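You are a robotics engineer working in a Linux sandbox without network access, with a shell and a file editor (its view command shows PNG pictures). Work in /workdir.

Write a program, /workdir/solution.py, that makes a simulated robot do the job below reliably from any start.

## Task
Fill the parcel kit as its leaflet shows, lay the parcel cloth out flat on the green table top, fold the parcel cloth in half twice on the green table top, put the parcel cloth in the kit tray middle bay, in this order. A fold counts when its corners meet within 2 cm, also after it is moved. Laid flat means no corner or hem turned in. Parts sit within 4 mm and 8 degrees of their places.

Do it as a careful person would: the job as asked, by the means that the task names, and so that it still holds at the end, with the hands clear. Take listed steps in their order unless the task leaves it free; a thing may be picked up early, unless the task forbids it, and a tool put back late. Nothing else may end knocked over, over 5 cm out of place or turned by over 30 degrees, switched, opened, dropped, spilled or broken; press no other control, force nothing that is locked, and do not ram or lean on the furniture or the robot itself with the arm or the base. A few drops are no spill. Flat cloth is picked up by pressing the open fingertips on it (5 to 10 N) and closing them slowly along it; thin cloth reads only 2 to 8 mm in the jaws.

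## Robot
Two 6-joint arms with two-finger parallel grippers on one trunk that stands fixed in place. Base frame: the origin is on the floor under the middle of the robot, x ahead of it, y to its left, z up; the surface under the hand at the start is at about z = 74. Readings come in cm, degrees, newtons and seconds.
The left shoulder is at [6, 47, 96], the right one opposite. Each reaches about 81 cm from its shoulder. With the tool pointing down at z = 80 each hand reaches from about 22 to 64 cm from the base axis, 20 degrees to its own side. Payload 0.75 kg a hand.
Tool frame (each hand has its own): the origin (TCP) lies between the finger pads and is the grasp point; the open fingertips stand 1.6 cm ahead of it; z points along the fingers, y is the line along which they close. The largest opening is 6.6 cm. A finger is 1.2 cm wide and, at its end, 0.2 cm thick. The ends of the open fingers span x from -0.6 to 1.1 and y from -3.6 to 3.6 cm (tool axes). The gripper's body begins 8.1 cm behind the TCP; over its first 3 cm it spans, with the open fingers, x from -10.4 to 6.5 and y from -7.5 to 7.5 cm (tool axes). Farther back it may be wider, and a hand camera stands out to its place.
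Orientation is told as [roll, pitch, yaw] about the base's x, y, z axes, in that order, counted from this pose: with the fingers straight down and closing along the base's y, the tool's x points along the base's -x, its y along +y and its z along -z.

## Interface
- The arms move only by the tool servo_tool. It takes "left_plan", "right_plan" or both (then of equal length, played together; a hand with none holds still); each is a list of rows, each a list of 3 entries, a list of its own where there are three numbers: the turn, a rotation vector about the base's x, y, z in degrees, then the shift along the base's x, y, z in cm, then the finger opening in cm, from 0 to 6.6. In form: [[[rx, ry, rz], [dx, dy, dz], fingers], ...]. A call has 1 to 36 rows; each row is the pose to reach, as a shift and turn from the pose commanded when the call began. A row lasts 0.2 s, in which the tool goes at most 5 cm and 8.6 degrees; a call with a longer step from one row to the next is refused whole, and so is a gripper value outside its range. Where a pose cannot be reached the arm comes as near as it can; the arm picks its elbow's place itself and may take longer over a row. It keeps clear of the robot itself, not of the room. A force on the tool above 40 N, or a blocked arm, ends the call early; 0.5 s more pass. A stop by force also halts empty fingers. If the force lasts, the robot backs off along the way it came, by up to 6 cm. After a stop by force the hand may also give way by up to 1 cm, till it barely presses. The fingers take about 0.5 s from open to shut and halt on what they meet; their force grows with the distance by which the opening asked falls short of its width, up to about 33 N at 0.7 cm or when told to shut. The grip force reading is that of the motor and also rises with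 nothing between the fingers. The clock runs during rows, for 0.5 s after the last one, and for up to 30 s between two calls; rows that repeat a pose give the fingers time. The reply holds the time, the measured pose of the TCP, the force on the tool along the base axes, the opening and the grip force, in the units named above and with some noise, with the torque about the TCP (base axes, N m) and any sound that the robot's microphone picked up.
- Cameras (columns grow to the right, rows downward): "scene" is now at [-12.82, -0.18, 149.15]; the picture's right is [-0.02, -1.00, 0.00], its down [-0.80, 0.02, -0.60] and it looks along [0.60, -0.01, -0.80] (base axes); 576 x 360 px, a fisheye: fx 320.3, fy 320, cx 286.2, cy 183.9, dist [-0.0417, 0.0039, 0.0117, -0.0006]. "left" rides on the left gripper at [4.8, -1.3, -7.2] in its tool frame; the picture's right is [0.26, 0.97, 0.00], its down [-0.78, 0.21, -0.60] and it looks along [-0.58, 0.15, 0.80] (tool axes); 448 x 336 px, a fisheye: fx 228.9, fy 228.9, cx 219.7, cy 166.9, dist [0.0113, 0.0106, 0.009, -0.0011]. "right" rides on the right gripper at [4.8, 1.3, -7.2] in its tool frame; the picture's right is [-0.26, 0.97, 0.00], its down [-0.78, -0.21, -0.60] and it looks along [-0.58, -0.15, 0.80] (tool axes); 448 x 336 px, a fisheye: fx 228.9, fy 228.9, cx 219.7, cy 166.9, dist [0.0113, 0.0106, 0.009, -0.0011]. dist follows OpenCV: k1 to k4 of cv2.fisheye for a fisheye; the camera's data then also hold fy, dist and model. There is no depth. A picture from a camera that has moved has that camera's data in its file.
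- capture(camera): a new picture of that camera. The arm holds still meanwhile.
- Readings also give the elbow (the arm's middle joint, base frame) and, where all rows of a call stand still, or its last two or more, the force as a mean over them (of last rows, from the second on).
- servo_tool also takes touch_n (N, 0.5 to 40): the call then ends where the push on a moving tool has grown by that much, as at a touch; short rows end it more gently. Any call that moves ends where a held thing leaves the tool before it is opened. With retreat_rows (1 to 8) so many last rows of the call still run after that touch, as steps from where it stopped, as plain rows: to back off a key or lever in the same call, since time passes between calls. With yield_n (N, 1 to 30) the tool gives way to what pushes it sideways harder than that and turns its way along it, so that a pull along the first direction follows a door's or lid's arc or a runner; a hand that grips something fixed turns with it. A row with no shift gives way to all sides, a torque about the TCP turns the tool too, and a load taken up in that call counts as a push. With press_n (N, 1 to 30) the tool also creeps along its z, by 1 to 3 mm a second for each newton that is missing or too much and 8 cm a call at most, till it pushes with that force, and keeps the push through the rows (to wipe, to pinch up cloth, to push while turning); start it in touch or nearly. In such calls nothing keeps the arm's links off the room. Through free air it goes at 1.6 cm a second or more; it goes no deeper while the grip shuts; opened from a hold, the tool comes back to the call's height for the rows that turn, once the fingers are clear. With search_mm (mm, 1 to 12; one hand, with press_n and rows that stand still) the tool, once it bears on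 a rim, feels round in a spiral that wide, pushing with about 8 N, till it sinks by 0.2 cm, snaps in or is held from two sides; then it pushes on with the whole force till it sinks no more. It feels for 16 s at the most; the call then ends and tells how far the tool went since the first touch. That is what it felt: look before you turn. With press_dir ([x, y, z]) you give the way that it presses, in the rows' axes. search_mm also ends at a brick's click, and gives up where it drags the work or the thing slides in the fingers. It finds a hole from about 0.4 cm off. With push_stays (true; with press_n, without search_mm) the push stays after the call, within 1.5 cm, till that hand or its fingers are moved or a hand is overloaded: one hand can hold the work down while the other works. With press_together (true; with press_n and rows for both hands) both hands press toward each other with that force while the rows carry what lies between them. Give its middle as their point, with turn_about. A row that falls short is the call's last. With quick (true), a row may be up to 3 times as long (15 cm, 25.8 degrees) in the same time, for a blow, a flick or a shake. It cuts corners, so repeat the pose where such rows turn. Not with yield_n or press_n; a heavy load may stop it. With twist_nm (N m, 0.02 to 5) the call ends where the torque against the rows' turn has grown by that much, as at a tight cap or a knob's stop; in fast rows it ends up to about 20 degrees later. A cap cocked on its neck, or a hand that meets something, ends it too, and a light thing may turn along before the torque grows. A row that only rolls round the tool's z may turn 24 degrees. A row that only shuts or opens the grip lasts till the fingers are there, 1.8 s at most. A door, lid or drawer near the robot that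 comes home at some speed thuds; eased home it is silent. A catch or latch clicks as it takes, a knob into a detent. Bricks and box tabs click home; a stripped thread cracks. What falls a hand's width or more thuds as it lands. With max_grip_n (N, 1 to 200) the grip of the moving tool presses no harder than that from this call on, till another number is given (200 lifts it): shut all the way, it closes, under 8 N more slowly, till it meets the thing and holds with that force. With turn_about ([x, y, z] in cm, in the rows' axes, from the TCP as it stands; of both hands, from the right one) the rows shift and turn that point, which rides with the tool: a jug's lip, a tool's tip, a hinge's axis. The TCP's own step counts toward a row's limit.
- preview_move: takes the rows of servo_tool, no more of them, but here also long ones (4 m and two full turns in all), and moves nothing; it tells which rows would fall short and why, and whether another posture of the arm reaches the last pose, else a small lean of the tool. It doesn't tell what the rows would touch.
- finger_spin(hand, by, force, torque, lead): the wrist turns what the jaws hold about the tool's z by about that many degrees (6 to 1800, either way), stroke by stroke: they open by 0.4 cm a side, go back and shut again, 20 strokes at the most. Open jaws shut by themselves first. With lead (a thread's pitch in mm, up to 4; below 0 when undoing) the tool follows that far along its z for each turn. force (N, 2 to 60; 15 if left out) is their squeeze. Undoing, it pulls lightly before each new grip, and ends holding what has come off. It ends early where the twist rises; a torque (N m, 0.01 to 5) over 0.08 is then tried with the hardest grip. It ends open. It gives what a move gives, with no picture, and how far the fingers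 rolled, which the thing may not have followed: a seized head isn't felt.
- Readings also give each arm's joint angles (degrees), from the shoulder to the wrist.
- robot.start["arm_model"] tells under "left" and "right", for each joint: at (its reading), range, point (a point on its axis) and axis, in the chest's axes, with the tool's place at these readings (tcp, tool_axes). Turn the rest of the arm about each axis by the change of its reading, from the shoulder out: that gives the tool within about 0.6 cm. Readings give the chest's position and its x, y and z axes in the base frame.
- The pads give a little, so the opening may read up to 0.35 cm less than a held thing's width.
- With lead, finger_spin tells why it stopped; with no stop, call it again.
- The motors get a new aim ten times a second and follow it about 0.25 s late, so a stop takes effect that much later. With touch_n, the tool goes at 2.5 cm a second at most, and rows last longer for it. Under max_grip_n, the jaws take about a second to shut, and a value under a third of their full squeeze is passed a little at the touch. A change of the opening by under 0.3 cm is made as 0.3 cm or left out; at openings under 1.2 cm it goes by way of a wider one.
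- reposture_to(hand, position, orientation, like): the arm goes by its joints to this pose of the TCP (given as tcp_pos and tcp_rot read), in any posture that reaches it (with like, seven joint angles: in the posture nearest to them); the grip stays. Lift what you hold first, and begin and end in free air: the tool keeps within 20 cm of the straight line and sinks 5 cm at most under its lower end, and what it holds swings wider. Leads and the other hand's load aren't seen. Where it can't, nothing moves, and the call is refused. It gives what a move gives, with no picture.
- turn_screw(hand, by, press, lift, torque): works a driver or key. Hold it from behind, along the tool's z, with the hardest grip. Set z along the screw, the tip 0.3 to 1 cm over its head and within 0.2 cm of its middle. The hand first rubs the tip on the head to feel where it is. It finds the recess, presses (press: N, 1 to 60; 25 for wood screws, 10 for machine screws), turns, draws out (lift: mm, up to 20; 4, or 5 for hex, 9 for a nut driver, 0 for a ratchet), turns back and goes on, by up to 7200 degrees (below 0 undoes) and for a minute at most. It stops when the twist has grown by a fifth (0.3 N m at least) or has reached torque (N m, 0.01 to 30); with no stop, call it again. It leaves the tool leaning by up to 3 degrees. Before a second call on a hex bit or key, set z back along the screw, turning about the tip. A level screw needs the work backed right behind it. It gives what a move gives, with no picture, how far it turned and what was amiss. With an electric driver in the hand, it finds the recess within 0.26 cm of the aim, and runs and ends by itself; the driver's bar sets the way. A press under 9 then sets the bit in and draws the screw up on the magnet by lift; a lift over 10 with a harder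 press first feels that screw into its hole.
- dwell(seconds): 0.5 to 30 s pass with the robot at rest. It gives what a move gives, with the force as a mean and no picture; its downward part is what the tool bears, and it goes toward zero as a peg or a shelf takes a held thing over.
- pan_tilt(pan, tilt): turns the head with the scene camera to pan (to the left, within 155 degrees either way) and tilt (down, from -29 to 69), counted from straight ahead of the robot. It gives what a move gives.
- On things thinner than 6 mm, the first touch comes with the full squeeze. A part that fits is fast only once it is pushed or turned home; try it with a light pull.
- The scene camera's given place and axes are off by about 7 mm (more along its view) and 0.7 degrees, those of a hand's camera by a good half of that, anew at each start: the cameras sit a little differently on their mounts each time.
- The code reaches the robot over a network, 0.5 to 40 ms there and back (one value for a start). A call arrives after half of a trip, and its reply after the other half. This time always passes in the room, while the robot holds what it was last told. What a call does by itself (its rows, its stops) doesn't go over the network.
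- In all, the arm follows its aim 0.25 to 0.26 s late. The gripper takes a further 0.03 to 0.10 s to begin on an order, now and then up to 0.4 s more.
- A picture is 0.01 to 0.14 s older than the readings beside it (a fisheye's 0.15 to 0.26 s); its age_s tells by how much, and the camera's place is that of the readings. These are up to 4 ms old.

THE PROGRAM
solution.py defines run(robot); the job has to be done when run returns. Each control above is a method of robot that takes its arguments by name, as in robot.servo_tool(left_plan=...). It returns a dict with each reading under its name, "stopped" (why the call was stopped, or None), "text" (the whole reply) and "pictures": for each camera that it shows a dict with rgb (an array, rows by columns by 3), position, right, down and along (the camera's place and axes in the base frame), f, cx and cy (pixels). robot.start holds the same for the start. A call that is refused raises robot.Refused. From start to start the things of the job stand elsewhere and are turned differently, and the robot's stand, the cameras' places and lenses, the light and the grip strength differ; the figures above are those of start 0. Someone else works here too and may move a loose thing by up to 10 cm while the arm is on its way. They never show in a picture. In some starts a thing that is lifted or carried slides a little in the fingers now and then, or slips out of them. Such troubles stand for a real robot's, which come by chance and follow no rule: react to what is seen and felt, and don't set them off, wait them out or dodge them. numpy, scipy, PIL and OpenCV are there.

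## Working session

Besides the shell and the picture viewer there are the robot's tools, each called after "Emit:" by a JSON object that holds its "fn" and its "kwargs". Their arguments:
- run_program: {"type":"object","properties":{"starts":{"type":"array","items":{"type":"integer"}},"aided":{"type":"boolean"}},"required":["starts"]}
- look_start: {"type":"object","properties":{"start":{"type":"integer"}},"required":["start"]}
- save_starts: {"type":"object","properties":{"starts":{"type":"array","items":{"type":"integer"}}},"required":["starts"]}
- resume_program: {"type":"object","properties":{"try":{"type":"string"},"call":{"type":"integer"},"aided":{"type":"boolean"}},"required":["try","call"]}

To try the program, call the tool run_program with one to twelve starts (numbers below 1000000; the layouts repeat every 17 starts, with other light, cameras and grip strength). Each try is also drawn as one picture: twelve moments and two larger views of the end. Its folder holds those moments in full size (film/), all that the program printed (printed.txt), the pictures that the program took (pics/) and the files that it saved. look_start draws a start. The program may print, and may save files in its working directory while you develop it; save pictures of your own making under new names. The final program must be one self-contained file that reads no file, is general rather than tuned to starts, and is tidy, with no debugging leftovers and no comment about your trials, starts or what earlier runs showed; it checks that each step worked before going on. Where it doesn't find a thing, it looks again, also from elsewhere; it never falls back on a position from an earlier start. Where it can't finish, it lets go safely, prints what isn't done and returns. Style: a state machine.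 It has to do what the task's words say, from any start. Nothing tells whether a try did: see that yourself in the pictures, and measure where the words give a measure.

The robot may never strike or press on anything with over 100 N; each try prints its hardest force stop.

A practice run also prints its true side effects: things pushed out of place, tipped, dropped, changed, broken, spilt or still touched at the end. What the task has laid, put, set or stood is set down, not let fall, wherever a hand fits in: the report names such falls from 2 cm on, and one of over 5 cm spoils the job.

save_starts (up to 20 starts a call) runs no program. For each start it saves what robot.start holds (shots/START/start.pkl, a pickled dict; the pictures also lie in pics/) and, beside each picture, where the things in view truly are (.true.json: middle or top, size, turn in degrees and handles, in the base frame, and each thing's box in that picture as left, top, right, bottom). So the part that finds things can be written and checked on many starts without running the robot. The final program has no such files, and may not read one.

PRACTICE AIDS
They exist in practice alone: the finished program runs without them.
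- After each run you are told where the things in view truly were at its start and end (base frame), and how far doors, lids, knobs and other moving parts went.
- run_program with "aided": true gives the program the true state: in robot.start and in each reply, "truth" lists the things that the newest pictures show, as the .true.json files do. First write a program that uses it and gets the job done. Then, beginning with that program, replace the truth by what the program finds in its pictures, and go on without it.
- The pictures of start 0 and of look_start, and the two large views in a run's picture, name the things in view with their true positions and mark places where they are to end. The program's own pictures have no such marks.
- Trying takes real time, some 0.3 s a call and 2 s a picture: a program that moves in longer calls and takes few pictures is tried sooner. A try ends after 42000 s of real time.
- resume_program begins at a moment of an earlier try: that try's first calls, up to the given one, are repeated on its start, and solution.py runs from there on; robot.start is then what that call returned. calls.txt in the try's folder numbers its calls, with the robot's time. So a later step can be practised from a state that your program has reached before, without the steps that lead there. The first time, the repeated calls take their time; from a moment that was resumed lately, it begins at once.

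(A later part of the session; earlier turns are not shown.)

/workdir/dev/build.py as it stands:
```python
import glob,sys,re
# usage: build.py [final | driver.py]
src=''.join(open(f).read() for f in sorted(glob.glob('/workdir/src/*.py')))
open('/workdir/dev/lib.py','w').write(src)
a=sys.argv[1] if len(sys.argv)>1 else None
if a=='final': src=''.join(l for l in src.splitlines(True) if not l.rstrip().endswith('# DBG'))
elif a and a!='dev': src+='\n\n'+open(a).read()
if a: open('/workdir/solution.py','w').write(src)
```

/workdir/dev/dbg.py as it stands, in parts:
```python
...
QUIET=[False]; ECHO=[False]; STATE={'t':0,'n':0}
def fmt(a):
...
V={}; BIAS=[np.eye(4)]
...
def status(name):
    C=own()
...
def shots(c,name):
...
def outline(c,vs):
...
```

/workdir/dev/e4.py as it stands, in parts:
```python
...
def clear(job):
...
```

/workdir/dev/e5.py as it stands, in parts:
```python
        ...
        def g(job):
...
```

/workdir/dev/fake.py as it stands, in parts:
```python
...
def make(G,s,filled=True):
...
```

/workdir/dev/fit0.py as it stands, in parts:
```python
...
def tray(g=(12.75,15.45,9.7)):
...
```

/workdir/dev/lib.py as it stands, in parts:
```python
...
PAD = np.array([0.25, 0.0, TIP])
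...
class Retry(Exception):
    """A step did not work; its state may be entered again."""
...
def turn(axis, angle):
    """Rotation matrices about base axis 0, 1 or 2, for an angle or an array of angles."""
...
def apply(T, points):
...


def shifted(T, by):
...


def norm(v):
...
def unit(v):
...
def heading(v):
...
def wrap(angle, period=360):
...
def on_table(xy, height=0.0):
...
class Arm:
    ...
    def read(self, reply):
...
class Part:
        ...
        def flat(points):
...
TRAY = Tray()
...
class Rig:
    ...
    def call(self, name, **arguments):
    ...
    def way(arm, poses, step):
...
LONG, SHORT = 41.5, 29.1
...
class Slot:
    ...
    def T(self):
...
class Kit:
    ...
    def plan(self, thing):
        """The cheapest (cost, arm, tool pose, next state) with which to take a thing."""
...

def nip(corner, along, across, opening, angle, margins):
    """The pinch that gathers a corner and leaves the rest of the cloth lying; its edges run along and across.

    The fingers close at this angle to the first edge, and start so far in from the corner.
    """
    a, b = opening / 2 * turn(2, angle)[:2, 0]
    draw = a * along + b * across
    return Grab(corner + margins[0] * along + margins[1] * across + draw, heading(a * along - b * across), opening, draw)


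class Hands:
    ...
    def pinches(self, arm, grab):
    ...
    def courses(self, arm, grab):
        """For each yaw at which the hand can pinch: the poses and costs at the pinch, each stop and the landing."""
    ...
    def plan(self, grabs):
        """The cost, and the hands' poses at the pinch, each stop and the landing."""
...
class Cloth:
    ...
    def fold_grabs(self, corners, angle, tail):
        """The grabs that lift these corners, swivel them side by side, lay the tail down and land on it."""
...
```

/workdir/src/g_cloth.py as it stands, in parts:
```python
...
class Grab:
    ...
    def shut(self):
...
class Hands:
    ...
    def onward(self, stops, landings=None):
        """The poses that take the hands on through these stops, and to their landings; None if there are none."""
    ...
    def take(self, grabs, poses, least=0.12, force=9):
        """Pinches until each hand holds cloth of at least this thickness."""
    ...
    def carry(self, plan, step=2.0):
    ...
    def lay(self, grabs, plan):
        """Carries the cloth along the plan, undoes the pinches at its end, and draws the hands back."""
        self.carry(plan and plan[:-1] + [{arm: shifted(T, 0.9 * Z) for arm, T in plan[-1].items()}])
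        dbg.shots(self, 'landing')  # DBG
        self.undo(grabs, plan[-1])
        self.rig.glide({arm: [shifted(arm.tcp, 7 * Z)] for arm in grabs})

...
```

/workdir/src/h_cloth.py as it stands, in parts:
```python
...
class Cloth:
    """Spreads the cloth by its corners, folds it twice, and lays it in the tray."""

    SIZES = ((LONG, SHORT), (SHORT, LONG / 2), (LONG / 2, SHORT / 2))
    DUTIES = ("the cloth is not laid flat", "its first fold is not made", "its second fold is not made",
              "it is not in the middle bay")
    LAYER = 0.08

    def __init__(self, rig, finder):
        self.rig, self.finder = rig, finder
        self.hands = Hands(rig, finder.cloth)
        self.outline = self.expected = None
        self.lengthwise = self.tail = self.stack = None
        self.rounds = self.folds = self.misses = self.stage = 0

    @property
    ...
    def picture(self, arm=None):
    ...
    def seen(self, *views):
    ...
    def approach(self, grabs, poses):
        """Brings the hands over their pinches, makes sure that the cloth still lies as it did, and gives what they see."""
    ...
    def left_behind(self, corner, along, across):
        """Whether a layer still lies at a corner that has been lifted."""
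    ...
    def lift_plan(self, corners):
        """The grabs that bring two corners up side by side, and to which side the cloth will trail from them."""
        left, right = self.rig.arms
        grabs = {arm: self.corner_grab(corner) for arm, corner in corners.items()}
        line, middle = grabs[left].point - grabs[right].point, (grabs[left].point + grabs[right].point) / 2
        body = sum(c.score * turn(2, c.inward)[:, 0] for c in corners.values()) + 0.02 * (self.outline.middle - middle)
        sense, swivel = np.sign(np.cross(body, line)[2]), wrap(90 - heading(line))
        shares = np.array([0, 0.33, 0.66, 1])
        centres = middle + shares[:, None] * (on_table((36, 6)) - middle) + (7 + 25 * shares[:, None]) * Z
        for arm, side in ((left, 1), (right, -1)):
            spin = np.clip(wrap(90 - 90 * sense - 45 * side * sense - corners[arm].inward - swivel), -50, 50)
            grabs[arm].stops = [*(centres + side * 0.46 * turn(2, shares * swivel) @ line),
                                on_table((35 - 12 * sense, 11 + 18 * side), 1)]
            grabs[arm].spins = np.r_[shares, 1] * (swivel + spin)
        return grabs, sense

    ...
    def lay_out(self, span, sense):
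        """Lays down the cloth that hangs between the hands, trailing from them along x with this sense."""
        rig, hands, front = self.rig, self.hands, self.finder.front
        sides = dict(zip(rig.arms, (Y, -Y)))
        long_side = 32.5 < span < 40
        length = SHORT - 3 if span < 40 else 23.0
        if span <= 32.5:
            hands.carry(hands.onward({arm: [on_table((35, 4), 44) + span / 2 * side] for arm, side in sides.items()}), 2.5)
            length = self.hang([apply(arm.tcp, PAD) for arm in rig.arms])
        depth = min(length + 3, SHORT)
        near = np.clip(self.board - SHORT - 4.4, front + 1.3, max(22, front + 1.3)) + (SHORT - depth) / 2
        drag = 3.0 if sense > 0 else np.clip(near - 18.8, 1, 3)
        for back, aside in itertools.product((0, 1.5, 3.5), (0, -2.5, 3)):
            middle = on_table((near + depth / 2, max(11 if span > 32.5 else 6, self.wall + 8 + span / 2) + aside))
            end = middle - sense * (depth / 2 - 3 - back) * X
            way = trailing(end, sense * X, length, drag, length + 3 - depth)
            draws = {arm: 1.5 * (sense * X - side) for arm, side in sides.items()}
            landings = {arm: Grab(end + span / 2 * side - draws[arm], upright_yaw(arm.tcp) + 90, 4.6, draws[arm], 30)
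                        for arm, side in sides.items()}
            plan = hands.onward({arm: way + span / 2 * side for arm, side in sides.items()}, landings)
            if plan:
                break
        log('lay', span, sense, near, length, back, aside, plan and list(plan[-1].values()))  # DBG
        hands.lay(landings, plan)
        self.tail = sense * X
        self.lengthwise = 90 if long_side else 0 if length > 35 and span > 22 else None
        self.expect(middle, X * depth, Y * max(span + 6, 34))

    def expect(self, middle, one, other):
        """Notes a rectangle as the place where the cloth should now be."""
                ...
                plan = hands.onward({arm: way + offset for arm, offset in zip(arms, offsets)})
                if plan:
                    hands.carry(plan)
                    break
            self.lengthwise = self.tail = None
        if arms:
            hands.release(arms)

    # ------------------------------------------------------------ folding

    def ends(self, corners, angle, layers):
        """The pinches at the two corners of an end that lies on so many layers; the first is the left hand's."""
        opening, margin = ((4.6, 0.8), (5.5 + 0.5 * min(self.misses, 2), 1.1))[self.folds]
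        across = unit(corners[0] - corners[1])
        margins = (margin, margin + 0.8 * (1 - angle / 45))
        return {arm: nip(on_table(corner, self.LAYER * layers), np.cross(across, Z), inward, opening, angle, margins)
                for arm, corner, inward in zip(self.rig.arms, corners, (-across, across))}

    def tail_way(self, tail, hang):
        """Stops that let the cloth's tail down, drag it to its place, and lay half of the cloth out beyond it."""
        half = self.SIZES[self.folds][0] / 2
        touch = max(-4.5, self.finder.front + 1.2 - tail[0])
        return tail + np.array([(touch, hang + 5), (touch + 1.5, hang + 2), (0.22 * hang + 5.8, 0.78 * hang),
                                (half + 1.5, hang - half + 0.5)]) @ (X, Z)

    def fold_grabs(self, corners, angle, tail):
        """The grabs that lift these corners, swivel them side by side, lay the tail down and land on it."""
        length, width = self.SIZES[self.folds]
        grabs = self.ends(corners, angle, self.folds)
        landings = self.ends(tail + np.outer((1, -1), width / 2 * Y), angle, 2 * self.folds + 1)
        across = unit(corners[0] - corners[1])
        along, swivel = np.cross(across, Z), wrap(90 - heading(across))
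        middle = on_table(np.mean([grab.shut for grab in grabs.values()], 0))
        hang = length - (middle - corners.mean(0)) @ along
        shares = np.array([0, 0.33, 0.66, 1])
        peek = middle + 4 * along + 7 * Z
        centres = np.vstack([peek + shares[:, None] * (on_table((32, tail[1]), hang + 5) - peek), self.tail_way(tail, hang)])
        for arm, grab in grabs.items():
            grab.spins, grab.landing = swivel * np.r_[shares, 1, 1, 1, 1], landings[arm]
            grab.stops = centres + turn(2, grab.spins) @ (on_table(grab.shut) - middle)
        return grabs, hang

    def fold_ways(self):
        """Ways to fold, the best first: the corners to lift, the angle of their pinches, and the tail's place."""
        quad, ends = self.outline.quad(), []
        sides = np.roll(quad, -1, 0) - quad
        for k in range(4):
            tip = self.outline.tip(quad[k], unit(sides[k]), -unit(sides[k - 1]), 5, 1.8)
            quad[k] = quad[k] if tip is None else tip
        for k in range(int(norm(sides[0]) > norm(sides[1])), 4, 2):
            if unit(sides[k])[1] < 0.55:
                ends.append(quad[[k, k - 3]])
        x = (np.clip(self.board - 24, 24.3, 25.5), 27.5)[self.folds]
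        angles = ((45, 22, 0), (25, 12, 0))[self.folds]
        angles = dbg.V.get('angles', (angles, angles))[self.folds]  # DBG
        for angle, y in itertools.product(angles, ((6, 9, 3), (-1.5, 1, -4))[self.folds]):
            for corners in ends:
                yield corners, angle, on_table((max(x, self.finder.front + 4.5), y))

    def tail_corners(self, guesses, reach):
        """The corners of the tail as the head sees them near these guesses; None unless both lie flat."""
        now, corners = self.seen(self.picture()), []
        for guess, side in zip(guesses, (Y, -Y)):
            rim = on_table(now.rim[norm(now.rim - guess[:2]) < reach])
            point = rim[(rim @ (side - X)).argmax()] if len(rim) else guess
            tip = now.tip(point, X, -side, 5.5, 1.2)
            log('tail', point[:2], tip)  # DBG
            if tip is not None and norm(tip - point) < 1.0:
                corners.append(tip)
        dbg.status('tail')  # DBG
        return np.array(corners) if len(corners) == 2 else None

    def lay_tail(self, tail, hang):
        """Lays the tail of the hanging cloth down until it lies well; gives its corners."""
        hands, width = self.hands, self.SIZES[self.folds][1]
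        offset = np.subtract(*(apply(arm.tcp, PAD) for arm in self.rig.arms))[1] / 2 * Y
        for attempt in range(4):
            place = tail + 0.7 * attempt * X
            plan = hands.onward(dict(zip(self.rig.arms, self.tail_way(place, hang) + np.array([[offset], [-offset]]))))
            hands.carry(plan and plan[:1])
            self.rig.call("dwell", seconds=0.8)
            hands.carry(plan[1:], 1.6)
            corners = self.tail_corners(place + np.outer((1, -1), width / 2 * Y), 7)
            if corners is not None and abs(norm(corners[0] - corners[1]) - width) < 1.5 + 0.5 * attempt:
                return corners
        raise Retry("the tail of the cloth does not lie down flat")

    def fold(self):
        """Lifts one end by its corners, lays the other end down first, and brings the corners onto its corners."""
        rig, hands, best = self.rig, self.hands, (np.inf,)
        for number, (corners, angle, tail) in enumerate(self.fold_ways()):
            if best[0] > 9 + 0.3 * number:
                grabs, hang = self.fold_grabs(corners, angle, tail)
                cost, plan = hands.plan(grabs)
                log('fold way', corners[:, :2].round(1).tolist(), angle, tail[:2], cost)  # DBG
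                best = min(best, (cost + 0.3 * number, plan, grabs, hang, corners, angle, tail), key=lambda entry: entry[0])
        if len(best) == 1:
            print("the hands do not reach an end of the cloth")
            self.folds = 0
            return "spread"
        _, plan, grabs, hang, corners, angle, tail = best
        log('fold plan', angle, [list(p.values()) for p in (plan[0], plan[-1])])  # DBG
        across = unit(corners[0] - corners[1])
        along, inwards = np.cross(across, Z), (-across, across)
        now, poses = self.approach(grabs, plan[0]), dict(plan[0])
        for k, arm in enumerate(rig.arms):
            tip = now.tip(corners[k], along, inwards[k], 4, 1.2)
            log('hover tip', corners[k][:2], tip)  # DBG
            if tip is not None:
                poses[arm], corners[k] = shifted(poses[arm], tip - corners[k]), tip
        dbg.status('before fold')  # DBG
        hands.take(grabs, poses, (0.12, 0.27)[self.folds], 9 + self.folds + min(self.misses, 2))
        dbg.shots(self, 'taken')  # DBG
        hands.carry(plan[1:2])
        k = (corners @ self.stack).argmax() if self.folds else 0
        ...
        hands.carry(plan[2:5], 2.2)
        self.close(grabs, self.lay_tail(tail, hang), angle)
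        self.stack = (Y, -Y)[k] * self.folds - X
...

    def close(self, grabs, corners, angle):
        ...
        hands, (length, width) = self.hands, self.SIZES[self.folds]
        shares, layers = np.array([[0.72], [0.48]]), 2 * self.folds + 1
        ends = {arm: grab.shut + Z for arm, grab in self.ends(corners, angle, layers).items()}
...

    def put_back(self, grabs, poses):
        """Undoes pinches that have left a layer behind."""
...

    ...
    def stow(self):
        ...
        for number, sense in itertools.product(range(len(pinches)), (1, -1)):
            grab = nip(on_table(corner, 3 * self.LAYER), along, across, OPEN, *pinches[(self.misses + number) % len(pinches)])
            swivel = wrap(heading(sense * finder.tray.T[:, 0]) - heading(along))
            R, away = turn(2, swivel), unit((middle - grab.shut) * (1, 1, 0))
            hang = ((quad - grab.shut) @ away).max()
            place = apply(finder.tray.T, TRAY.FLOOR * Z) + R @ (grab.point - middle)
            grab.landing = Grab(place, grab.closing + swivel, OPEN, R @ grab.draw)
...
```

```bash
cd /workdir && python3 - <<'EOF'
p='src/h_cloth.py'; s=open(p).read()
s=s.replace("    LAYER = 0.08\n","")
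s=s.replace('''    def ends(self, corners, angle, layers):
        """The pinches at the two corners of an end that lies on so many layers; the first is the left hand's."""''','''    def ends(self, corners, angle):
        """The pinches at the two corners of an end; the first corner is the left hand's."""''')
s=s.replace("nip(on_table(corner, self.LAYER * layers), np.cross","nip(corner, np.cross")
s=s.replace("self.ends(corners, angle, self.folds)","self.ends(corners, angle)").replace(", angle, 2 * self.folds + 1)",", angle)")
s=s.replace("shares, layers = np.array([[0.72], [0.48]]), 2 * self.folds + 1","shares = np.array([[0.72], [0.48]])").replace("angle, layers)","angle)")
s=s.replace("nip(on_table(corner, 3 * self.LAYER), along","nip(corner, along")
s=s.replace("place = apply(finder.tray.T, TRAY.FLOOR * Z) + R","place = apply(finder.tray.T, (TRAY.FLOOR + 0.2) * Z) + R")
s=s.replace("middle = on_table(np.mean([grab.shut for grab in grabs.values()], 0))","middle = np.mean([grab.shut for grab in grabs.values()], 0)").replace("(on_table(grab.shut) - middle)","(grab.shut - middle)")
s=s.replace("unit((middle - grab.shut) * (1, 1, 0))","unit(middle - grab.shut)")
open(p,'w').write(s)
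EOF
python3 dev/build.py; cat > dev/t22.py <<'EOF'
# the cloth states on the kinematic stand-in with a drawn cloth
import sys,time,os; sys.path.insert(0,'/workdir/dev')
import fake,dbg,lib; from lib import *
G=vars(lib); dbg.ECHO[0]=False; dbg.QUIET[0]=True; L=[]
lib.log=lambda *a: L.append(a)
dbg.V.update(eval(os.environ.get('V','{}')))
def tilts(Ts): return [round(float(np.degrees(np.arccos(-T[2,2])))) for T in Ts or []]
def rect(m,a,b): return np.array([m+s*a/2+t*b/2 for s,t in ((1,1),(1,-1),(-1,-1),(-1,1))])
def step(job,st):
    t0,r0=time.process_time(),job.rig.robot.t
    try: n=job.STATES[st](job)
    except Retry as e: n='RETRY '+str(e)
    return '%s>%s %.0fcpu %.0fs'%(st,n,time.process_time()-t0,job.rig.robot.t-r0)
for s in eval(sys.argv[1]):
    job=fake.make(G,s); R=job.rig.robot; c=job.cloth; print('==',s,'front',job.finder.front,'board %.1f wall %.1f'%(c.board,c.wall),flush=True)
    c.hands.stretch=lambda p:[37,25,41.5][s%3] if 'spans' in sys.argv else 36.8
    c.left_behind=lambda *a: False
    near=np.clip(c.board-SHORT-4.4,job.finder.front+1.3,max(22,job.finder.front+1.3))
    if 'heap' in sys.argv:
        t=next(t for t in R.truth if t['name']=='parcel cloth'); P=np.array(t['corners']+t['own_corners'])[:,:2]; R.poly=cv2.convexHull(np.float32(P))[:,0]
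        step(job,'inspect'); print(step(job,'spread'),[(dbg.fmt(a[1:7]),tilts(a[7])) for a in L if a[0]=='lay']); L.clear()
    if 'again' in sys.argv:
        R.poly=rect(on_table((near+SHORT/2,11)),X*SHORT,Y*LONG); c.expect(R.poly.mean(0),X*SHORT,Y*LONG); c.tail=X; c.lengthwise=90
        step(job,'inspect'); print(step(job,'spread'),[(dbg.fmt(a[1:7]),tilts(a[7])) for a in L if a[0]=='lay']); L.clear()
    if 'fold' in sys.argv:
        Rz=turn(2,float(s%5-2)*1.5)
        R.poly=rect(on_table((near+SHORT/2,float(os.environ.get('YC',11)))),Rz@X*SHORT,Rz@Y*LONG); c.expect(R.poly.mean(0),X*SHORT,Y*LONG)
        lt=c.lay_tail
        def lay_tail(tail,hang):
            l,w=c.SIZES[c.folds]; R.poly=rect(tail+(l/4+.4)*X,l/2*X,w*Y); return lt(tail,hang)
        c.lay_tail=lay_tail
        for k in (1,2):
            step(job,'inspect'); r=step(job,'fold')
            print(' ',r,[(a[2],a[3].round(1).tolist(),round(float(a[4]),1)) for a in L if a[0]=='fold way'],'tilts',[tilts(p) for a in L if a[0]=='fold plan' for p in a[2][:1]],[tilts(a[2]) for a in L if a[0]=='close']); L.clear()
            if c.folds!=k: break
        else:
            step(job,'inspect'); print(' ',step(job,'stow'),[round(float(a[3]),1) for a in L if a[0]=='stow way'],[tilts(a[4]) for a in L if a[0]=='stow'],step(job,'check')[:12]); L.clear()
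EOF
(python3 dev/t22.py "[0,2,4,5,8]" fold > /tmp/a.txt 2>&1 &  python3 dev/t22.py "[1,3,6,7,9]" fold > /tmp/b.txt 2>&1; wait); cat /tmp/a.txt /tmp/b.txt | cut -c1-330
```

```text
== 0 front 17.9 board 52.2 wall -17.4
  fold>inspect 1cpu 47s [(45, [25.5, 6.0], 7.7)] tilts [[40, 12]] [[0, 4]]
  fold>inspect 2cpu 44s [(25, [27.5, -1.5], inf), (25, [27.5, -1.5], inf), (25, [27.5, 1.0], inf), (25, [27.5, 1.0], inf), (25, [27.5, -4.0], 4.7)] tilts [[16, 0]] [[16, 8]]
  stow>check 2cpu 38s [2.3, 1.0, 1.8, 1.5, 2.0, 2.7] [[4, 0]] check>RETRY 
== 2 front 17.9 board 51.8 wall -22.4
  fold>inspect 1cpu 48s [(45, [25.5, 6.0], 6.1)] tilts [[40, 12]] [[0, 4]]
  fold>inspect 1cpu 44s [(25, [27.5, -1.5], 4.8)] tilts [[20, 4]] [[12, 16]]
  stow>check 2cpu 40s [2.9, 1.7, 2.7, 2.2, 2.4, 2.9] [[12, 0]] check>RETRY 
== 4 front 22.0 board 58.9 wall -37.4
  fold>inspect 2cpu 46s [(45, [26.5, 6.0], inf), (45, [26.5, 6.0], inf), (45, [26.5, 9.0], inf), (45, [26.5, 9.0], inf), (45, [26.5, 3.0], inf), (45, [26.5, 3.0], inf), (22, [26.5, 6.0], inf), (22, [26.5, 6.0], inf), (22, [26.5, 9.0], inf), (22, [26.5, 9.0], inf), (22, [26.5, 3.0], inf), (22, [26.5, 3.0], inf), (0, [26.5, 6.0], 
  fold>inspect 3cpu 45s [(25, [27.5, -1.5], inf), (25, [27.5, -1.5], inf), (25, [27.5, 1.0], inf), (25, [27.5, 1.0], inf), (25, [27.5, -4.0], inf), (25, [27.5, -4.0], inf), (12, [27.5, -1.5], 4.6)] tilts [[20, 8]] [[12, 4]]
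  stow>check 2cpu 42s [3.1, 1.6, 2.9, 2.0, 2.6, 3.1] [[12, 0]] check>RETRY 
== 5 front 17.9 board 47.8 wall -32.4
  fold>inspect 1cpu 47s [(45, [24.3, 6.0], 8.5)] tilts [[40, 20]] [[0, 4]]
  fold>inspect 2cpu 44s [(25, [27.5, -1.5], 6.0)] tilts [[16, 8]] [[12, 16]]
  stow>check 2cpu 41s [3.1, 1.5, 2.8, 2.1, 2.6, 3.0] [[12, 0]] check>RETRY 
== 8 front 22.0 board 53.8 wall -27.4
  fold>inspect 3cpu 55s [(45, [26.5, 6.0], inf), (45, [26.5, 6.0], inf), (45, [26.5, 9.0], inf), (45, [26.5, 9.0], inf), (45, [26.5, 3.0], inf), (45, [26.5, 3.0], inf), (22, [26.5, 6.0], inf), (22, [26.5, 6.0], inf), (22, [26.5, 9.0], inf), (22, [26.5, 9.0], inf), (22, [26.5, 3.0], inf), (22, [26.5, 3.0], inf), (0, [26.5, 6.0], 
  fold>inspect 1cpu 44s [(25, [27.5, -1.5], 5.7)] tilts [[20, 4]] [[12, 16]]
  stow>check 1cpu 41s [3.0, 1.7, 2.8, 2.1, 2.5, 3.0] [[12, 0]] check>RETRY 
== 1 front 22.0 board 59.6 wall -27.4
  fold>inspect 2cpu 47s [(45, [26.5, 6.0], inf), (45, [26.5, 6.0], inf), (45, [26.5, 9.0], inf), (45, [26.5, 9.0], inf), (45, [26.5, 3.0], inf), (45, [26.5, 3.0], inf), (22, [26.5, 6.0], 8.4)] tilts [[8, 20]] [[4, 20]]
  fold>inspect 1cpu 44s [(25, [27.5, -1.5], 5.7)] tilts [[20, 4]] [[12, 16]]
  stow>check 2cpu 41s [3.0, 1.7, 2.8, 2.1, 2.5, 3.0] [[12, 0]] check>RETRY 
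== 3 front 17.9 board 52.9 wall -32.4
  fold>inspect 1cpu 47s [(45, [25.5, 6.0], 6.3)] tilts [[36, 12]] [[0, 4]]
  fold>inspect 2cpu 44s [(25, [27.5, -1.5], 4.4)] tilts [[16, 0]] [[12, 16]]
  stow>check 1cpu 41s [3.1, 1.5, 2.8, 2.1, 2.6, 3.0] [[12, 0]] check>RETRY 
== 6 front 22.0 board 62.0 wall -27.4
  fold>inspect 3cpu 46s [(45, [26.5, 6.0], inf), (45, [26.5, 6.0], inf), (45, [26.5, 9.0], inf), (45, [26.5, 9.0], inf), (45, [26.5, 3.0], inf), (45, [26.5, 3.0], inf), (22, [26.5, 6.0], 11.6), (22, [26.5, 6.0], inf), (22, [26.5, 9.0], 12.0), (22, [26.5, 9.0], inf), (22, [26.5, 3.0], 11.2), (22, [26.5, 3.0], inf), (0, [26.5, 6.0
  fold>inspect 2cpu 43s [(25, [27.5, -1.5], inf), (25, [27.5, -1.5], inf), (25, [27.5, 1.0], inf), (25, [27.5, 1.0], inf), (25, [27.5, -4.0], inf), (25, [27.5, -4.0], inf), (12, [27.5, -1.5], 4.5)] tilts [[20, 8]] [[12, 4]]
  stow>check 1cpu 41s [3.0, 1.7, 2.8, 2.1, 2.5, 3.0] [[12, 0]] check>RETRY 
== 7 front 17.9 board 57.3 wall -22.4
  fold>inspect 2cpu 47s [(45, [25.5, 6.0], inf), (45, [25.5, 6.0], inf), (45, [25.5, 9.0], inf), (45, [25.5, 9.0], inf), (45, [25.5, 3.0], inf), (45, [25.5, 3.0], inf), (22, [25.5, 6.0], 9.4), (22, [25.5, 6.0], inf)] tilts [[8, 16]] [[4, 20]]
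  fold>inspect 1cpu 44s [(25, [27.5, -1.5], 4.3)] tilts [[16, 0]] [[12, 16]]
  stow>check 2cpu 40s [2.9, 1.7, 2.7, 2.2, 2.4, 2.9] [[12, 0]] check>RETRY 
== 9 front 22.0 board 58.3 wall -27.4
  fold>inspect 2cpu 47s [(45, [26.5, 6.0], inf), (45, [26.5, 6.0], inf), (45, [26.5, 9.0], inf), (45, [26.5, 9.0], inf), (45, [26.5, 3.0], inf), (45, [26.5, 3.0], inf), (22, [26.5, 6.0], inf), (22, [26.5, 6.0], inf), (22, [26.5, 9.0], inf), (22, [26.5, 9.0], inf), (22, [26.5, 3.0], inf), (22, [26.5, 3.0], inf), (0, [26.5, 6.0], 
  fold>inspect 1cpu 44s [(25, [27.5, -1.5], 5.7)] tilts [[20, 4]] [[12, 16]]
  stow>check 1cpu 41s [3.0, 1.7, 2.8, 2.1, 2.5, 3.0] [[12, 0]] check>RETRY 
```

```bash
cd /workdir && cat > dev/t28.py <<'EOF'
import sys; sys.path.insert(0,'/workdir/dev')
import fake,dbg,lib; from lib import *
G=vars(lib); dbg.ECHO[0]=False; dbg.QUIET[0]=True
job=fake.make(G,1); c=job.cloth
for near in (19.2,22,23.3):
  for ye in (-8,-10,-12,-14):
    out=[]
    for ang in (45,22,0):
        corners=on_table([(near,ye),(near+SHORT,ye)]); g,h=c.fold_grabs(corners,ang,on_table((26.5,6)))
        out.append('%d: '%ang+' '.join('%s/%d'%([round(float(e[2].min()),1) for e in c.hands.pinches(a,x)],len(list(c.hands.courses(a,x)))) for a,x in g.items())+' = %.1f'%c.hands.plan(g)[0])
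    print(near,ye,' | '.join(out))
EOF
python3 dev/t28.py
```

```text
19.2 -8 45: [2.7, 2.7]/1 [1.1, 1.0]/2 = 5.3 | 22: [1.5, 1.4]/2 [1.4, 1.3]/2 = inf | 0: [3.5, 1.1]/2 [1.1, 1.2]/2 = inf
19.2 -10 45: [2.7, 2.6]/1 [0.7, 0.6]/2 = 5.0 | 22: [1.9, 1.8]/2 [0.9, 0.9]/2 = 6.7 | 0: [1.5]/1 [0.7, 0.8]/2 = inf
19.2 -12 45: [2.9, 2.8]/1 [0.4, 0.3]/2 = 5.0 | 22: [4.1, 2.9]/2 [0.5, 0.5]/2 = 6.8 | 0: []/0 [0.4, 0.6]/2 = inf
19.2 -14 45: [3.3, 3.2]/1 [0.4, 0.3]/2 = 5.3 | 22: []/0 [0.3, 0.4]/2 = inf | 0: []/0 [0.3, 0.5]/2 = inf
22 -8 45: [0.8, 0.7]/1 []/0 = inf | 22: [0.7, 0.6]/2 []/0 = inf | 0: [1.3, 0.9]/2 [1.6, 1.6]/2 = 5.4
22 -10 45: [1.0, 0.9]/1 [1.3, 1.2]/2 = 4.0 | 22: [1.2, 1.1]/2 [1.4, 1.4]/2 = 6.1 | 0: [4.3, 1.4]/2 [1.1, 1.3]/2 = 7.5
22 -12 45: [1.4, 1.3]/1 [0.9, 0.8]/2 = 3.6 | 22: []/0 [1.0, 1.0]/2 = inf | 0: []/0 [0.8, 0.9]/2 = inf
22 -14 45: [2.3, 2.5]/1 [0.6, 0.5]/2 = 4.2 | 22: []/0 [0.6, 0.6]/2 = inf | 0: []/0 [0.5, 0.7]/2 = inf
23.3 -8 45: [0.6, 0.4]/1 []/0 = inf | 22: [0.7, 0.7]/2 []/0 = inf | 0: [0.9, 1.0]/2 [1.8, 1.9]/2 = 4.8
23.3 -10 45: [1.0, 0.8]/1 []/0 = inf | 22: [1.2, 1.2]/2 [2.0, 1.9]/2 = 7.6 | 0: [2.5, 1.5]/2 [1.4, 1.5]/2 = 5.8
23.3 -12 45: [1.6, 1.4]/1 [1.2, 1.1]/2 = 4.0 | 22: []/0 [1.2, 1.2]/2 = inf | 0: []/0 [1.0, 1.1]/2 = inf
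23.3 -14 45: []/0 [0.8, 0.7]/2 = inf | 22: []/0 [0.8, 0.9]/2 = inf | 0: []/0 [0.7, 0.8]/2 = inf
```

```bash
cd /workdir && python3 - <<'EOF'
p='src/h_cloth.py'; s=open(p).read()
a=s.index('    # ------------------------------------------------------------ folding'); b=s.index('    def put_back(')
folding='''    # ------------------------------------------------------------ folding

    def ends(self, corners, angles):
        """The pinches at the two corners of an end; the first corner and angle are the left hand's."""
        opening, margin = ((4.6, 0.8), (5.5 + 0.5 * min(self.misses, 2), 1.1))[self.folds]
        across = unit(corners[0] - corners[1])
        return {arm: nip(corner, np.cross(across, Z), inward, opening, angle, (margin, margin + 0.8 * (1 - angle / 45)))
                for arm, corner, inward, angle in zip(self.rig.arms, corners, (-across, across), angles)}

    def tail_ways(self, tail, angles):
        """For each hand, stops that let the cloth's tail down, drag its corners to tail, and lay half of it out."""
        length, ways = self.SIZES[self.folds][0], {}
        touch = max(-4.5, self.finder.front + 0.9 - tail[0, 0])
        for corner, (arm, grab) in zip(tail, self.ends(tail, angles).items()):
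            hang = length - (grab.shut - corner) @ X
            stops = [(touch, hang + 5), (touch, hang + 0.7), (0.22 * hang + 5.8, 0.78 * hang),
                     (length / 2 + 1.5, hang - length / 2 + 0.5)]
            ways[arm] = on_table((corner[0], grab.shut[1])) + np.array(stops) @ (X, Z)
        return ways

    def fold_grabs(self, corners, angles, tail):
        """The grabs that lift these corners, swivel them side by side, lay the tail down and land on it."""
        grabs, landings, ways = self.ends(corners, angles), self.ends(tail, angles), self.tail_ways(tail, angles)
        across = unit(corners[0] - corners[1])
        peek = corners.mean(0) + 4 * np.cross(across, Z) + 7 * Z
        shares, swivel = np.array([0, 0.33, 0.66, 1]), wrap(90 - heading(across))
        for arm, grab in grabs.items():
            top = np.r_[28, tail[:, 1].mean(), ways[arm][0, 2]]
            lifts = peek + shares[:, None] * (top - peek) + turn(2, shares * swivel) @ (grab.shut - corners.mean(0))
            grab.stops, grab.spins = np.vstack([lifts, ways[arm]]), swivel * np.r_[shares, 1, 1, 1, 1]
            grab.landing = landings[arm]
        return grabs

    def fold_ways(self):
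        """Ways to fold, each with what speaks against it: the corners to lift, their pinches' angles, the tail's place."""
        quad, width = self.outline.quad(), self.SIZES[self.folds][1]
        sides = np.roll(quad, -1, 0) - quad
        for k in range(4):
            tip = self.outline.tip(quad[k], unit(sides[k]), -unit(sides[k - 1]), 5, 1.8)
            quad[k] = quad[k] if tip is None else tip
        x = max((np.clip(self.board - 24, 24.3, 25), 27.5)[self.folds], self.finder.front + 3.7)
        angles, places = (((45, 22, 0), (5, 8, 2)), ((25, 12, 0), (-1.5, 1, -4)))[self.folds]
        angles = dbg.V.get('angles', (angles, angles))[self.folds]  # DBG
        for k in range(int(norm(sides[0]) > norm(sides[1])), 4, 2):
            corners = quad[[k, k - 3]]
            able = [[(rank, angle) for rank, angle in enumerate(angles)
                     if self.hands.pinches(arm, self.ends(corners, (angle, angle))[arm])] for arm in self.rig.arms]
            for choice in itertools.product(*able, enumerate(places)) if unit(sides[k])[1] < 0.55 else ():
                ranks, (left, right, y) = zip(*choice)
                yield np.dot(ranks, (2, 2, 1.5)), corners, (left, right), on_table([(x, y + width / 2), (x, y - width / 2)])

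    def tail_corners(self, guesses, reach):
        """The corners of the tail as the head sees them near these guesses; None unless both lie flat."""
        now, corners = self.seen(self.picture()), []
        for guess, side in zip(guesses, (Y, -Y)):
            rim = on_table(now.rim[norm(now.rim - guess[:2]) < reach])
            point = rim[(rim @ (side - X)).argmax()] if len(rim) else guess
            tip = now.tip(point, X, -side, 5.5, 1.2)
            log('tail', point[:2], tip)  # DBG
            if tip is not None and norm(tip - point) < 1.0:
                corners.append(tip)
        dbg.status('tail')  # DBG
        return np.array(corners) if len(corners) == 2 else None

    def lay_tail(self, tail, angles):
        """Lays the tail of the hanging cloth down until it lies well; gives its corners."""
        hands, width = self.hands, self.SIZES[self.folds][1]
        for attempt in range(4):
            place = tail + 0.7 * attempt * X
            plan = hands.onward(self.tail_ways(place, angles))
            hands.carry(plan and plan[:1])
            self.rig.call("dwell", seconds=0.8)
            hands.carry(plan[1:], 1.6)
            corners = self.tail_corners(place, 7)
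            if corners is not None and abs(norm(corners[0] - corners[1]) - width) < 1.5 + 0.5 * attempt:
                return corners
        raise Retry("the tail of the cloth does not lie down flat")

    def fold(self):
        """Lifts one end by its corners, lays the other end down first, and brings the corners onto its corners."""
        rig, hands, best = self.rig, self.hands, (np.inf,)
        for drawback, *way in sorted(self.fold_ways(), key=lambda way: way[0]):
            if best[0] > drawback + 7:
                grabs = self.fold_grabs(*way)
                cost, plan = hands.plan(grabs)
                log('fold way', way[0][:, :2].round(1).tolist(), way[1], way[2].mean(0)[:2], cost)  # DBG
                best = min(best, (cost + drawback, plan, grabs, *way), key=lambda entry: entry[0])
        if len(best) == 1:
            print("the hands do not reach an end of the cloth")
            self.folds = 0
            return "spread"
        _, plan, grabs, corners, angles, tail = best
        log('fold plan', angles, [list(p.values()) for p in (plan[0], plan[-1])])  # DBG
        across = unit(corners[0] - corners[1])
        along, inwards = np.cross(across, Z), (-across, across)
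        now, poses = self.approach(grabs, plan[0]), dict(plan[0])
        for k, arm in enumerate(rig.arms):
            tip = now.tip(corners[k], along, inwards[k], 4, 1.2)
            log('hover tip', corners[k][:2], tip)  # DBG
            if tip is not None:
                poses[arm], corners[k] = shifted(poses[arm], tip - corners[k]), tip
        dbg.status('before fold')  # DBG
        hands.take(grabs, poses, (0.12, 0.27)[self.folds], 9 + self.folds + min(self.misses, 2))
        dbg.shots(self, 'taken')  # DBG
        hands.carry(plan[1:2])
        k = (corners @ self.stack).argmax() if self.folds else 0
        if self.folds and self.left_behind(corners[k], along, inwards[k]):
            return self.put_back(grabs, poses)
        self.finder.cloth.T = None
        hands.carry(plan[2:5], 2.2)
        self.close(grabs, self.lay_tail(tail, angles), angles)
        self.stack = (Y, -Y)[k] * self.folds - X
        self.folds, self.misses = self.folds + 1, 0
        return "inspect"

    def close(self, grabs, corners, angles):
        """Rolls the upper half over, and lets its corners go on these corners of the tail."""
        hands, (length, width) = self.hands, self.SIZES[self.folds]
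        shares = np.array([[0.72], [0.48]])
        ends = {arm: grab.shut + Z for arm, grab in self.ends(corners, angles).items()}
        hands.carry(hands.onward({arm: end + (apply(arm.tcp, PAD) - end) * (shares - 0.1 * np.sin(np.pi * shares) * X)
                                  for arm, end in ends.items()}), 1.6)
        again = self.tail_corners(corners, 3)
        corners = corners if again is None else again
        landings = self.ends(corners, angles)
        plan = hands.onward({arm: [grab.shut + 1.5 * X + 4 * Z] for arm, grab in landings.items()}, landings)
        log('close', corners[:, :2].round(2).tolist(), plan and list(plan[-1].values()))  # DBG
        for arm, landing in landings.items():
            landing.opening = grabs[arm].opening
        hands.lay(landings, plan)
        dbg.shots(self, 'folded')  # DBG
        self.expect(corners.mean(0) + length / 4 * X, length / 2 * X, width * Y)

'''
s=s[:a]+folding+s[b:]
s=s.replace("max(11 if span > 32.5 else 6, self.wall + 8 + span / 2)","max(9.3 if span > 32.5 else 6, self.wall + 8 + span / 2)").replace("11 + 18 * side), 1)]","9 + 18 * side), 1)]")
open(p,'w').write(s)
p='src/g_cloth.py'; s=open(p).read()
s=s.replace("self.carry(plan and plan[:-1] + [{arm: shifted(T, 0.9 * Z) for arm, T in plan[-1].items()}])","self.carry(plan and plan[:-1] + [{arm: shifted(T, up * Z) for arm, T in plan[-1].items()} for up in (2.4, 0.9)], 1.7)")
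open(p,'w').write(s)
p='dev/t22.py'; s=open(p).read()
s=s.replace("rect(tail+(l/4+.4)*X","rect(tail.mean(0)+(l/4+.4)*X").replace("'YC',11","'YC',9.3").replace("SHORT/2,11)","SHORT/2,9.3)").replace("for a in L if a[0]=='fold way']","for a in L if a[0]=='fold way'][-3:],sum(a[0]=='fold way' for a in L)")
open(p,'w').write(s)
EOF
python3 dev/build.py; (YC=8 python3 dev/t22.py "[0,2,4,5,8,6]" fold > /tmp/a.txt 2>&1 &  YC=10.5 python3 dev/t22.py "[1,3,6,7,9,0]" fold > /tmp/b.txt 2>&1; wait); cat /tmp/a.txt /tmp/b.txt | cut -c1-230 | grep -v stow
```

```text
== 0 front 17.9 board 52.2 wall -17.4
  fold>inspect 2cpu 48s [((45, 45), [25.0, 8.0], 10.1), ((45, 22), [25.0, 5.0], 8.9), ((45, 45), [25.0, 2.0], 9.4)] 4 tilts [[40, 12]] [[0, 0]]
  fold>inspect 3cpu 44s [((25, 25), [27.5, -1.5], inf), ((25, 25), [27.5, 1.0], inf), ((25, 12), [27.5, -1.5], 3.9)] 3 tilts [[16, 4]] [[16, 0]]
== 2 front 17.9 board 51.8 wall -22.4
  fold>inspect 2cpu 49s [((45, 45), [25.0, 5.0], 6.2)] 1 tilts [[40, 12]] [[0, 0]]
  fold>inspect 2cpu 45s [((25, 25), [27.5, -1.5], 4.7)] 1 tilts [[16, 0]] [[12, 16]]
== 4 front 22.0 board 58.9 wall -37.4
  fold>inspect 2cpu 48s [((45, 45), [25.7, 2.0], inf), ((45, 22), [25.7, 8.0], inf), ((45, 0), [25.7, 5.0], 7.7)] 6 tilts [[28, 12]] [[0, 16]]
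  fold>inspect 2cpu 42s [((25, 25), [27.5, 1.0], inf), ((25, 12), [27.5, -1.5], inf), ((12, 25), [27.5, -1.5], 5.0)] 4 tilts [[16, 0]] [[12, 16]]
== 5 front 17.9 board 47.8 wall -32.4
  fold>inspect 2cpu 47s [((45, 45), [24.3, 5.0], 7.3)] 1 tilts [[40, 12]] [[0, 0]]
  fold>inspect 2cpu 45s [((25, 25), [27.5, -1.5], 5.7)] 1 tilts [[16, 0]] [[12, 16]]
== 8 front 22.0 board 53.8 wall -27.4
  fold>inspect 2cpu 53s [((45, 45), [25.7, 5.0], 6.3)] 1 tilts [[28, 0]] [[0, 4]]
  fold>inspect 2cpu 44s [((25, 25), [27.5, 1.0], inf), ((25, 12), [27.5, -1.5], inf), ((12, 25), [27.5, -1.5], 4.7)] 4 tilts [[16, 0]] [[12, 16]]
== 6 front 22.0 board 62.0 wall -27.4
  fold>inspect 2cpu 50s [((45, 45), [25.7, 5.0], 5.4)] 1 tilts [[16, 4]] [[0, 4]]
  fold>inspect 3cpu 44s [((25, 25), [27.5, 1.0], inf), ((25, 12), [27.5, -1.5], inf), ((12, 25), [27.5, -1.5], 4.7)] 4 tilts [[16, 0]] [[12, 16]]
== 1 front 22.0 board 59.6 wall -27.4
  fold>inspect 1cpu 48s [((45, 22), [25.7, 5.0], 8.2)] 1 tilts [[12, 16]] [[0, 16]]
  fold>inspect 3cpu 44s [((25, 25), [27.5, 1.0], inf), ((25, 12), [27.5, -1.5], inf), ((12, 25), [27.5, -1.5], 4.8)] 4 tilts [[16, 0]] [[12, 16]]
== 3 front 17.9 board 52.9 wall -32.4
  fold>inspect 2cpu 48s [((45, 45), [25.0, 5.0], 6.2)] 1 tilts [[32, 8]] [[0, 0]]
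  fold>inspect 2cpu 45s [((25, 25), [27.5, -1.5], 4.7)] 1 tilts [[16, 0]] [[12, 16]]
== 6 front 22.0 board 62.0 wall -27.4
  fold>inspect 1cpu 48s [((45, 22), [25.7, 5.0], 8.5)] 1 tilts [[12, 16]] [[0, 16]]
  fold>inspect 2cpu 44s [((25, 25), [27.5, 1.0], inf), ((25, 12), [27.5, -1.5], inf), ((12, 25), [27.5, -1.5], 4.7)] 4 tilts [[16, 0]] [[12, 16]]
== 7 front 17.9 board 57.3 wall -22.4
  fold>inspect 1cpu 51s [((45, 45), [25.0, 5.0], 5.2)] 1 tilts [[16, 4]] [[0, 4]]
  fold>inspect 2cpu 45s [((25, 25), [27.5, -1.5], 4.6)] 1 tilts [[16, 0]] [[12, 16]]
== 9 front 22.0 board 58.3 wall -27.4
  fold>inspect 2cpu 49s [((45, 22), [25.7, 5.0], inf), ((45, 22), [25.7, 8.0], inf), ((45, 0), [25.7, 5.0], 7.3)] 3 tilts [[12, 20]] [[0, 4]]
  fold>inspect 3cpu 44s [((25, 25), [27.5, 1.0], inf), ((25, 12), [27.5, -1.5], inf), ((12, 25), [27.5, -1.5], 4.7)] 4 tilts [[16, 0]] [[12, 16]]
== 0 front 17.9 board 52.2 wall -17.4
  fold>inspect 2cpu 48s [((45, 45), [25.0, 5.0], 8.6), ((45, 45), [25.0, 8.0], 8.6)] 2 tilts [[40, 12]] [[0, 0]]
  fold>inspect 3cpu 44s [((25, 25), [27.5, -1.5], inf), ((25, 25), [27.5, 1.0], inf), ((25, 12), [27.5, -1.5], 3.9)] 3 tilts [[16, 4]] [[16, 0]]
```

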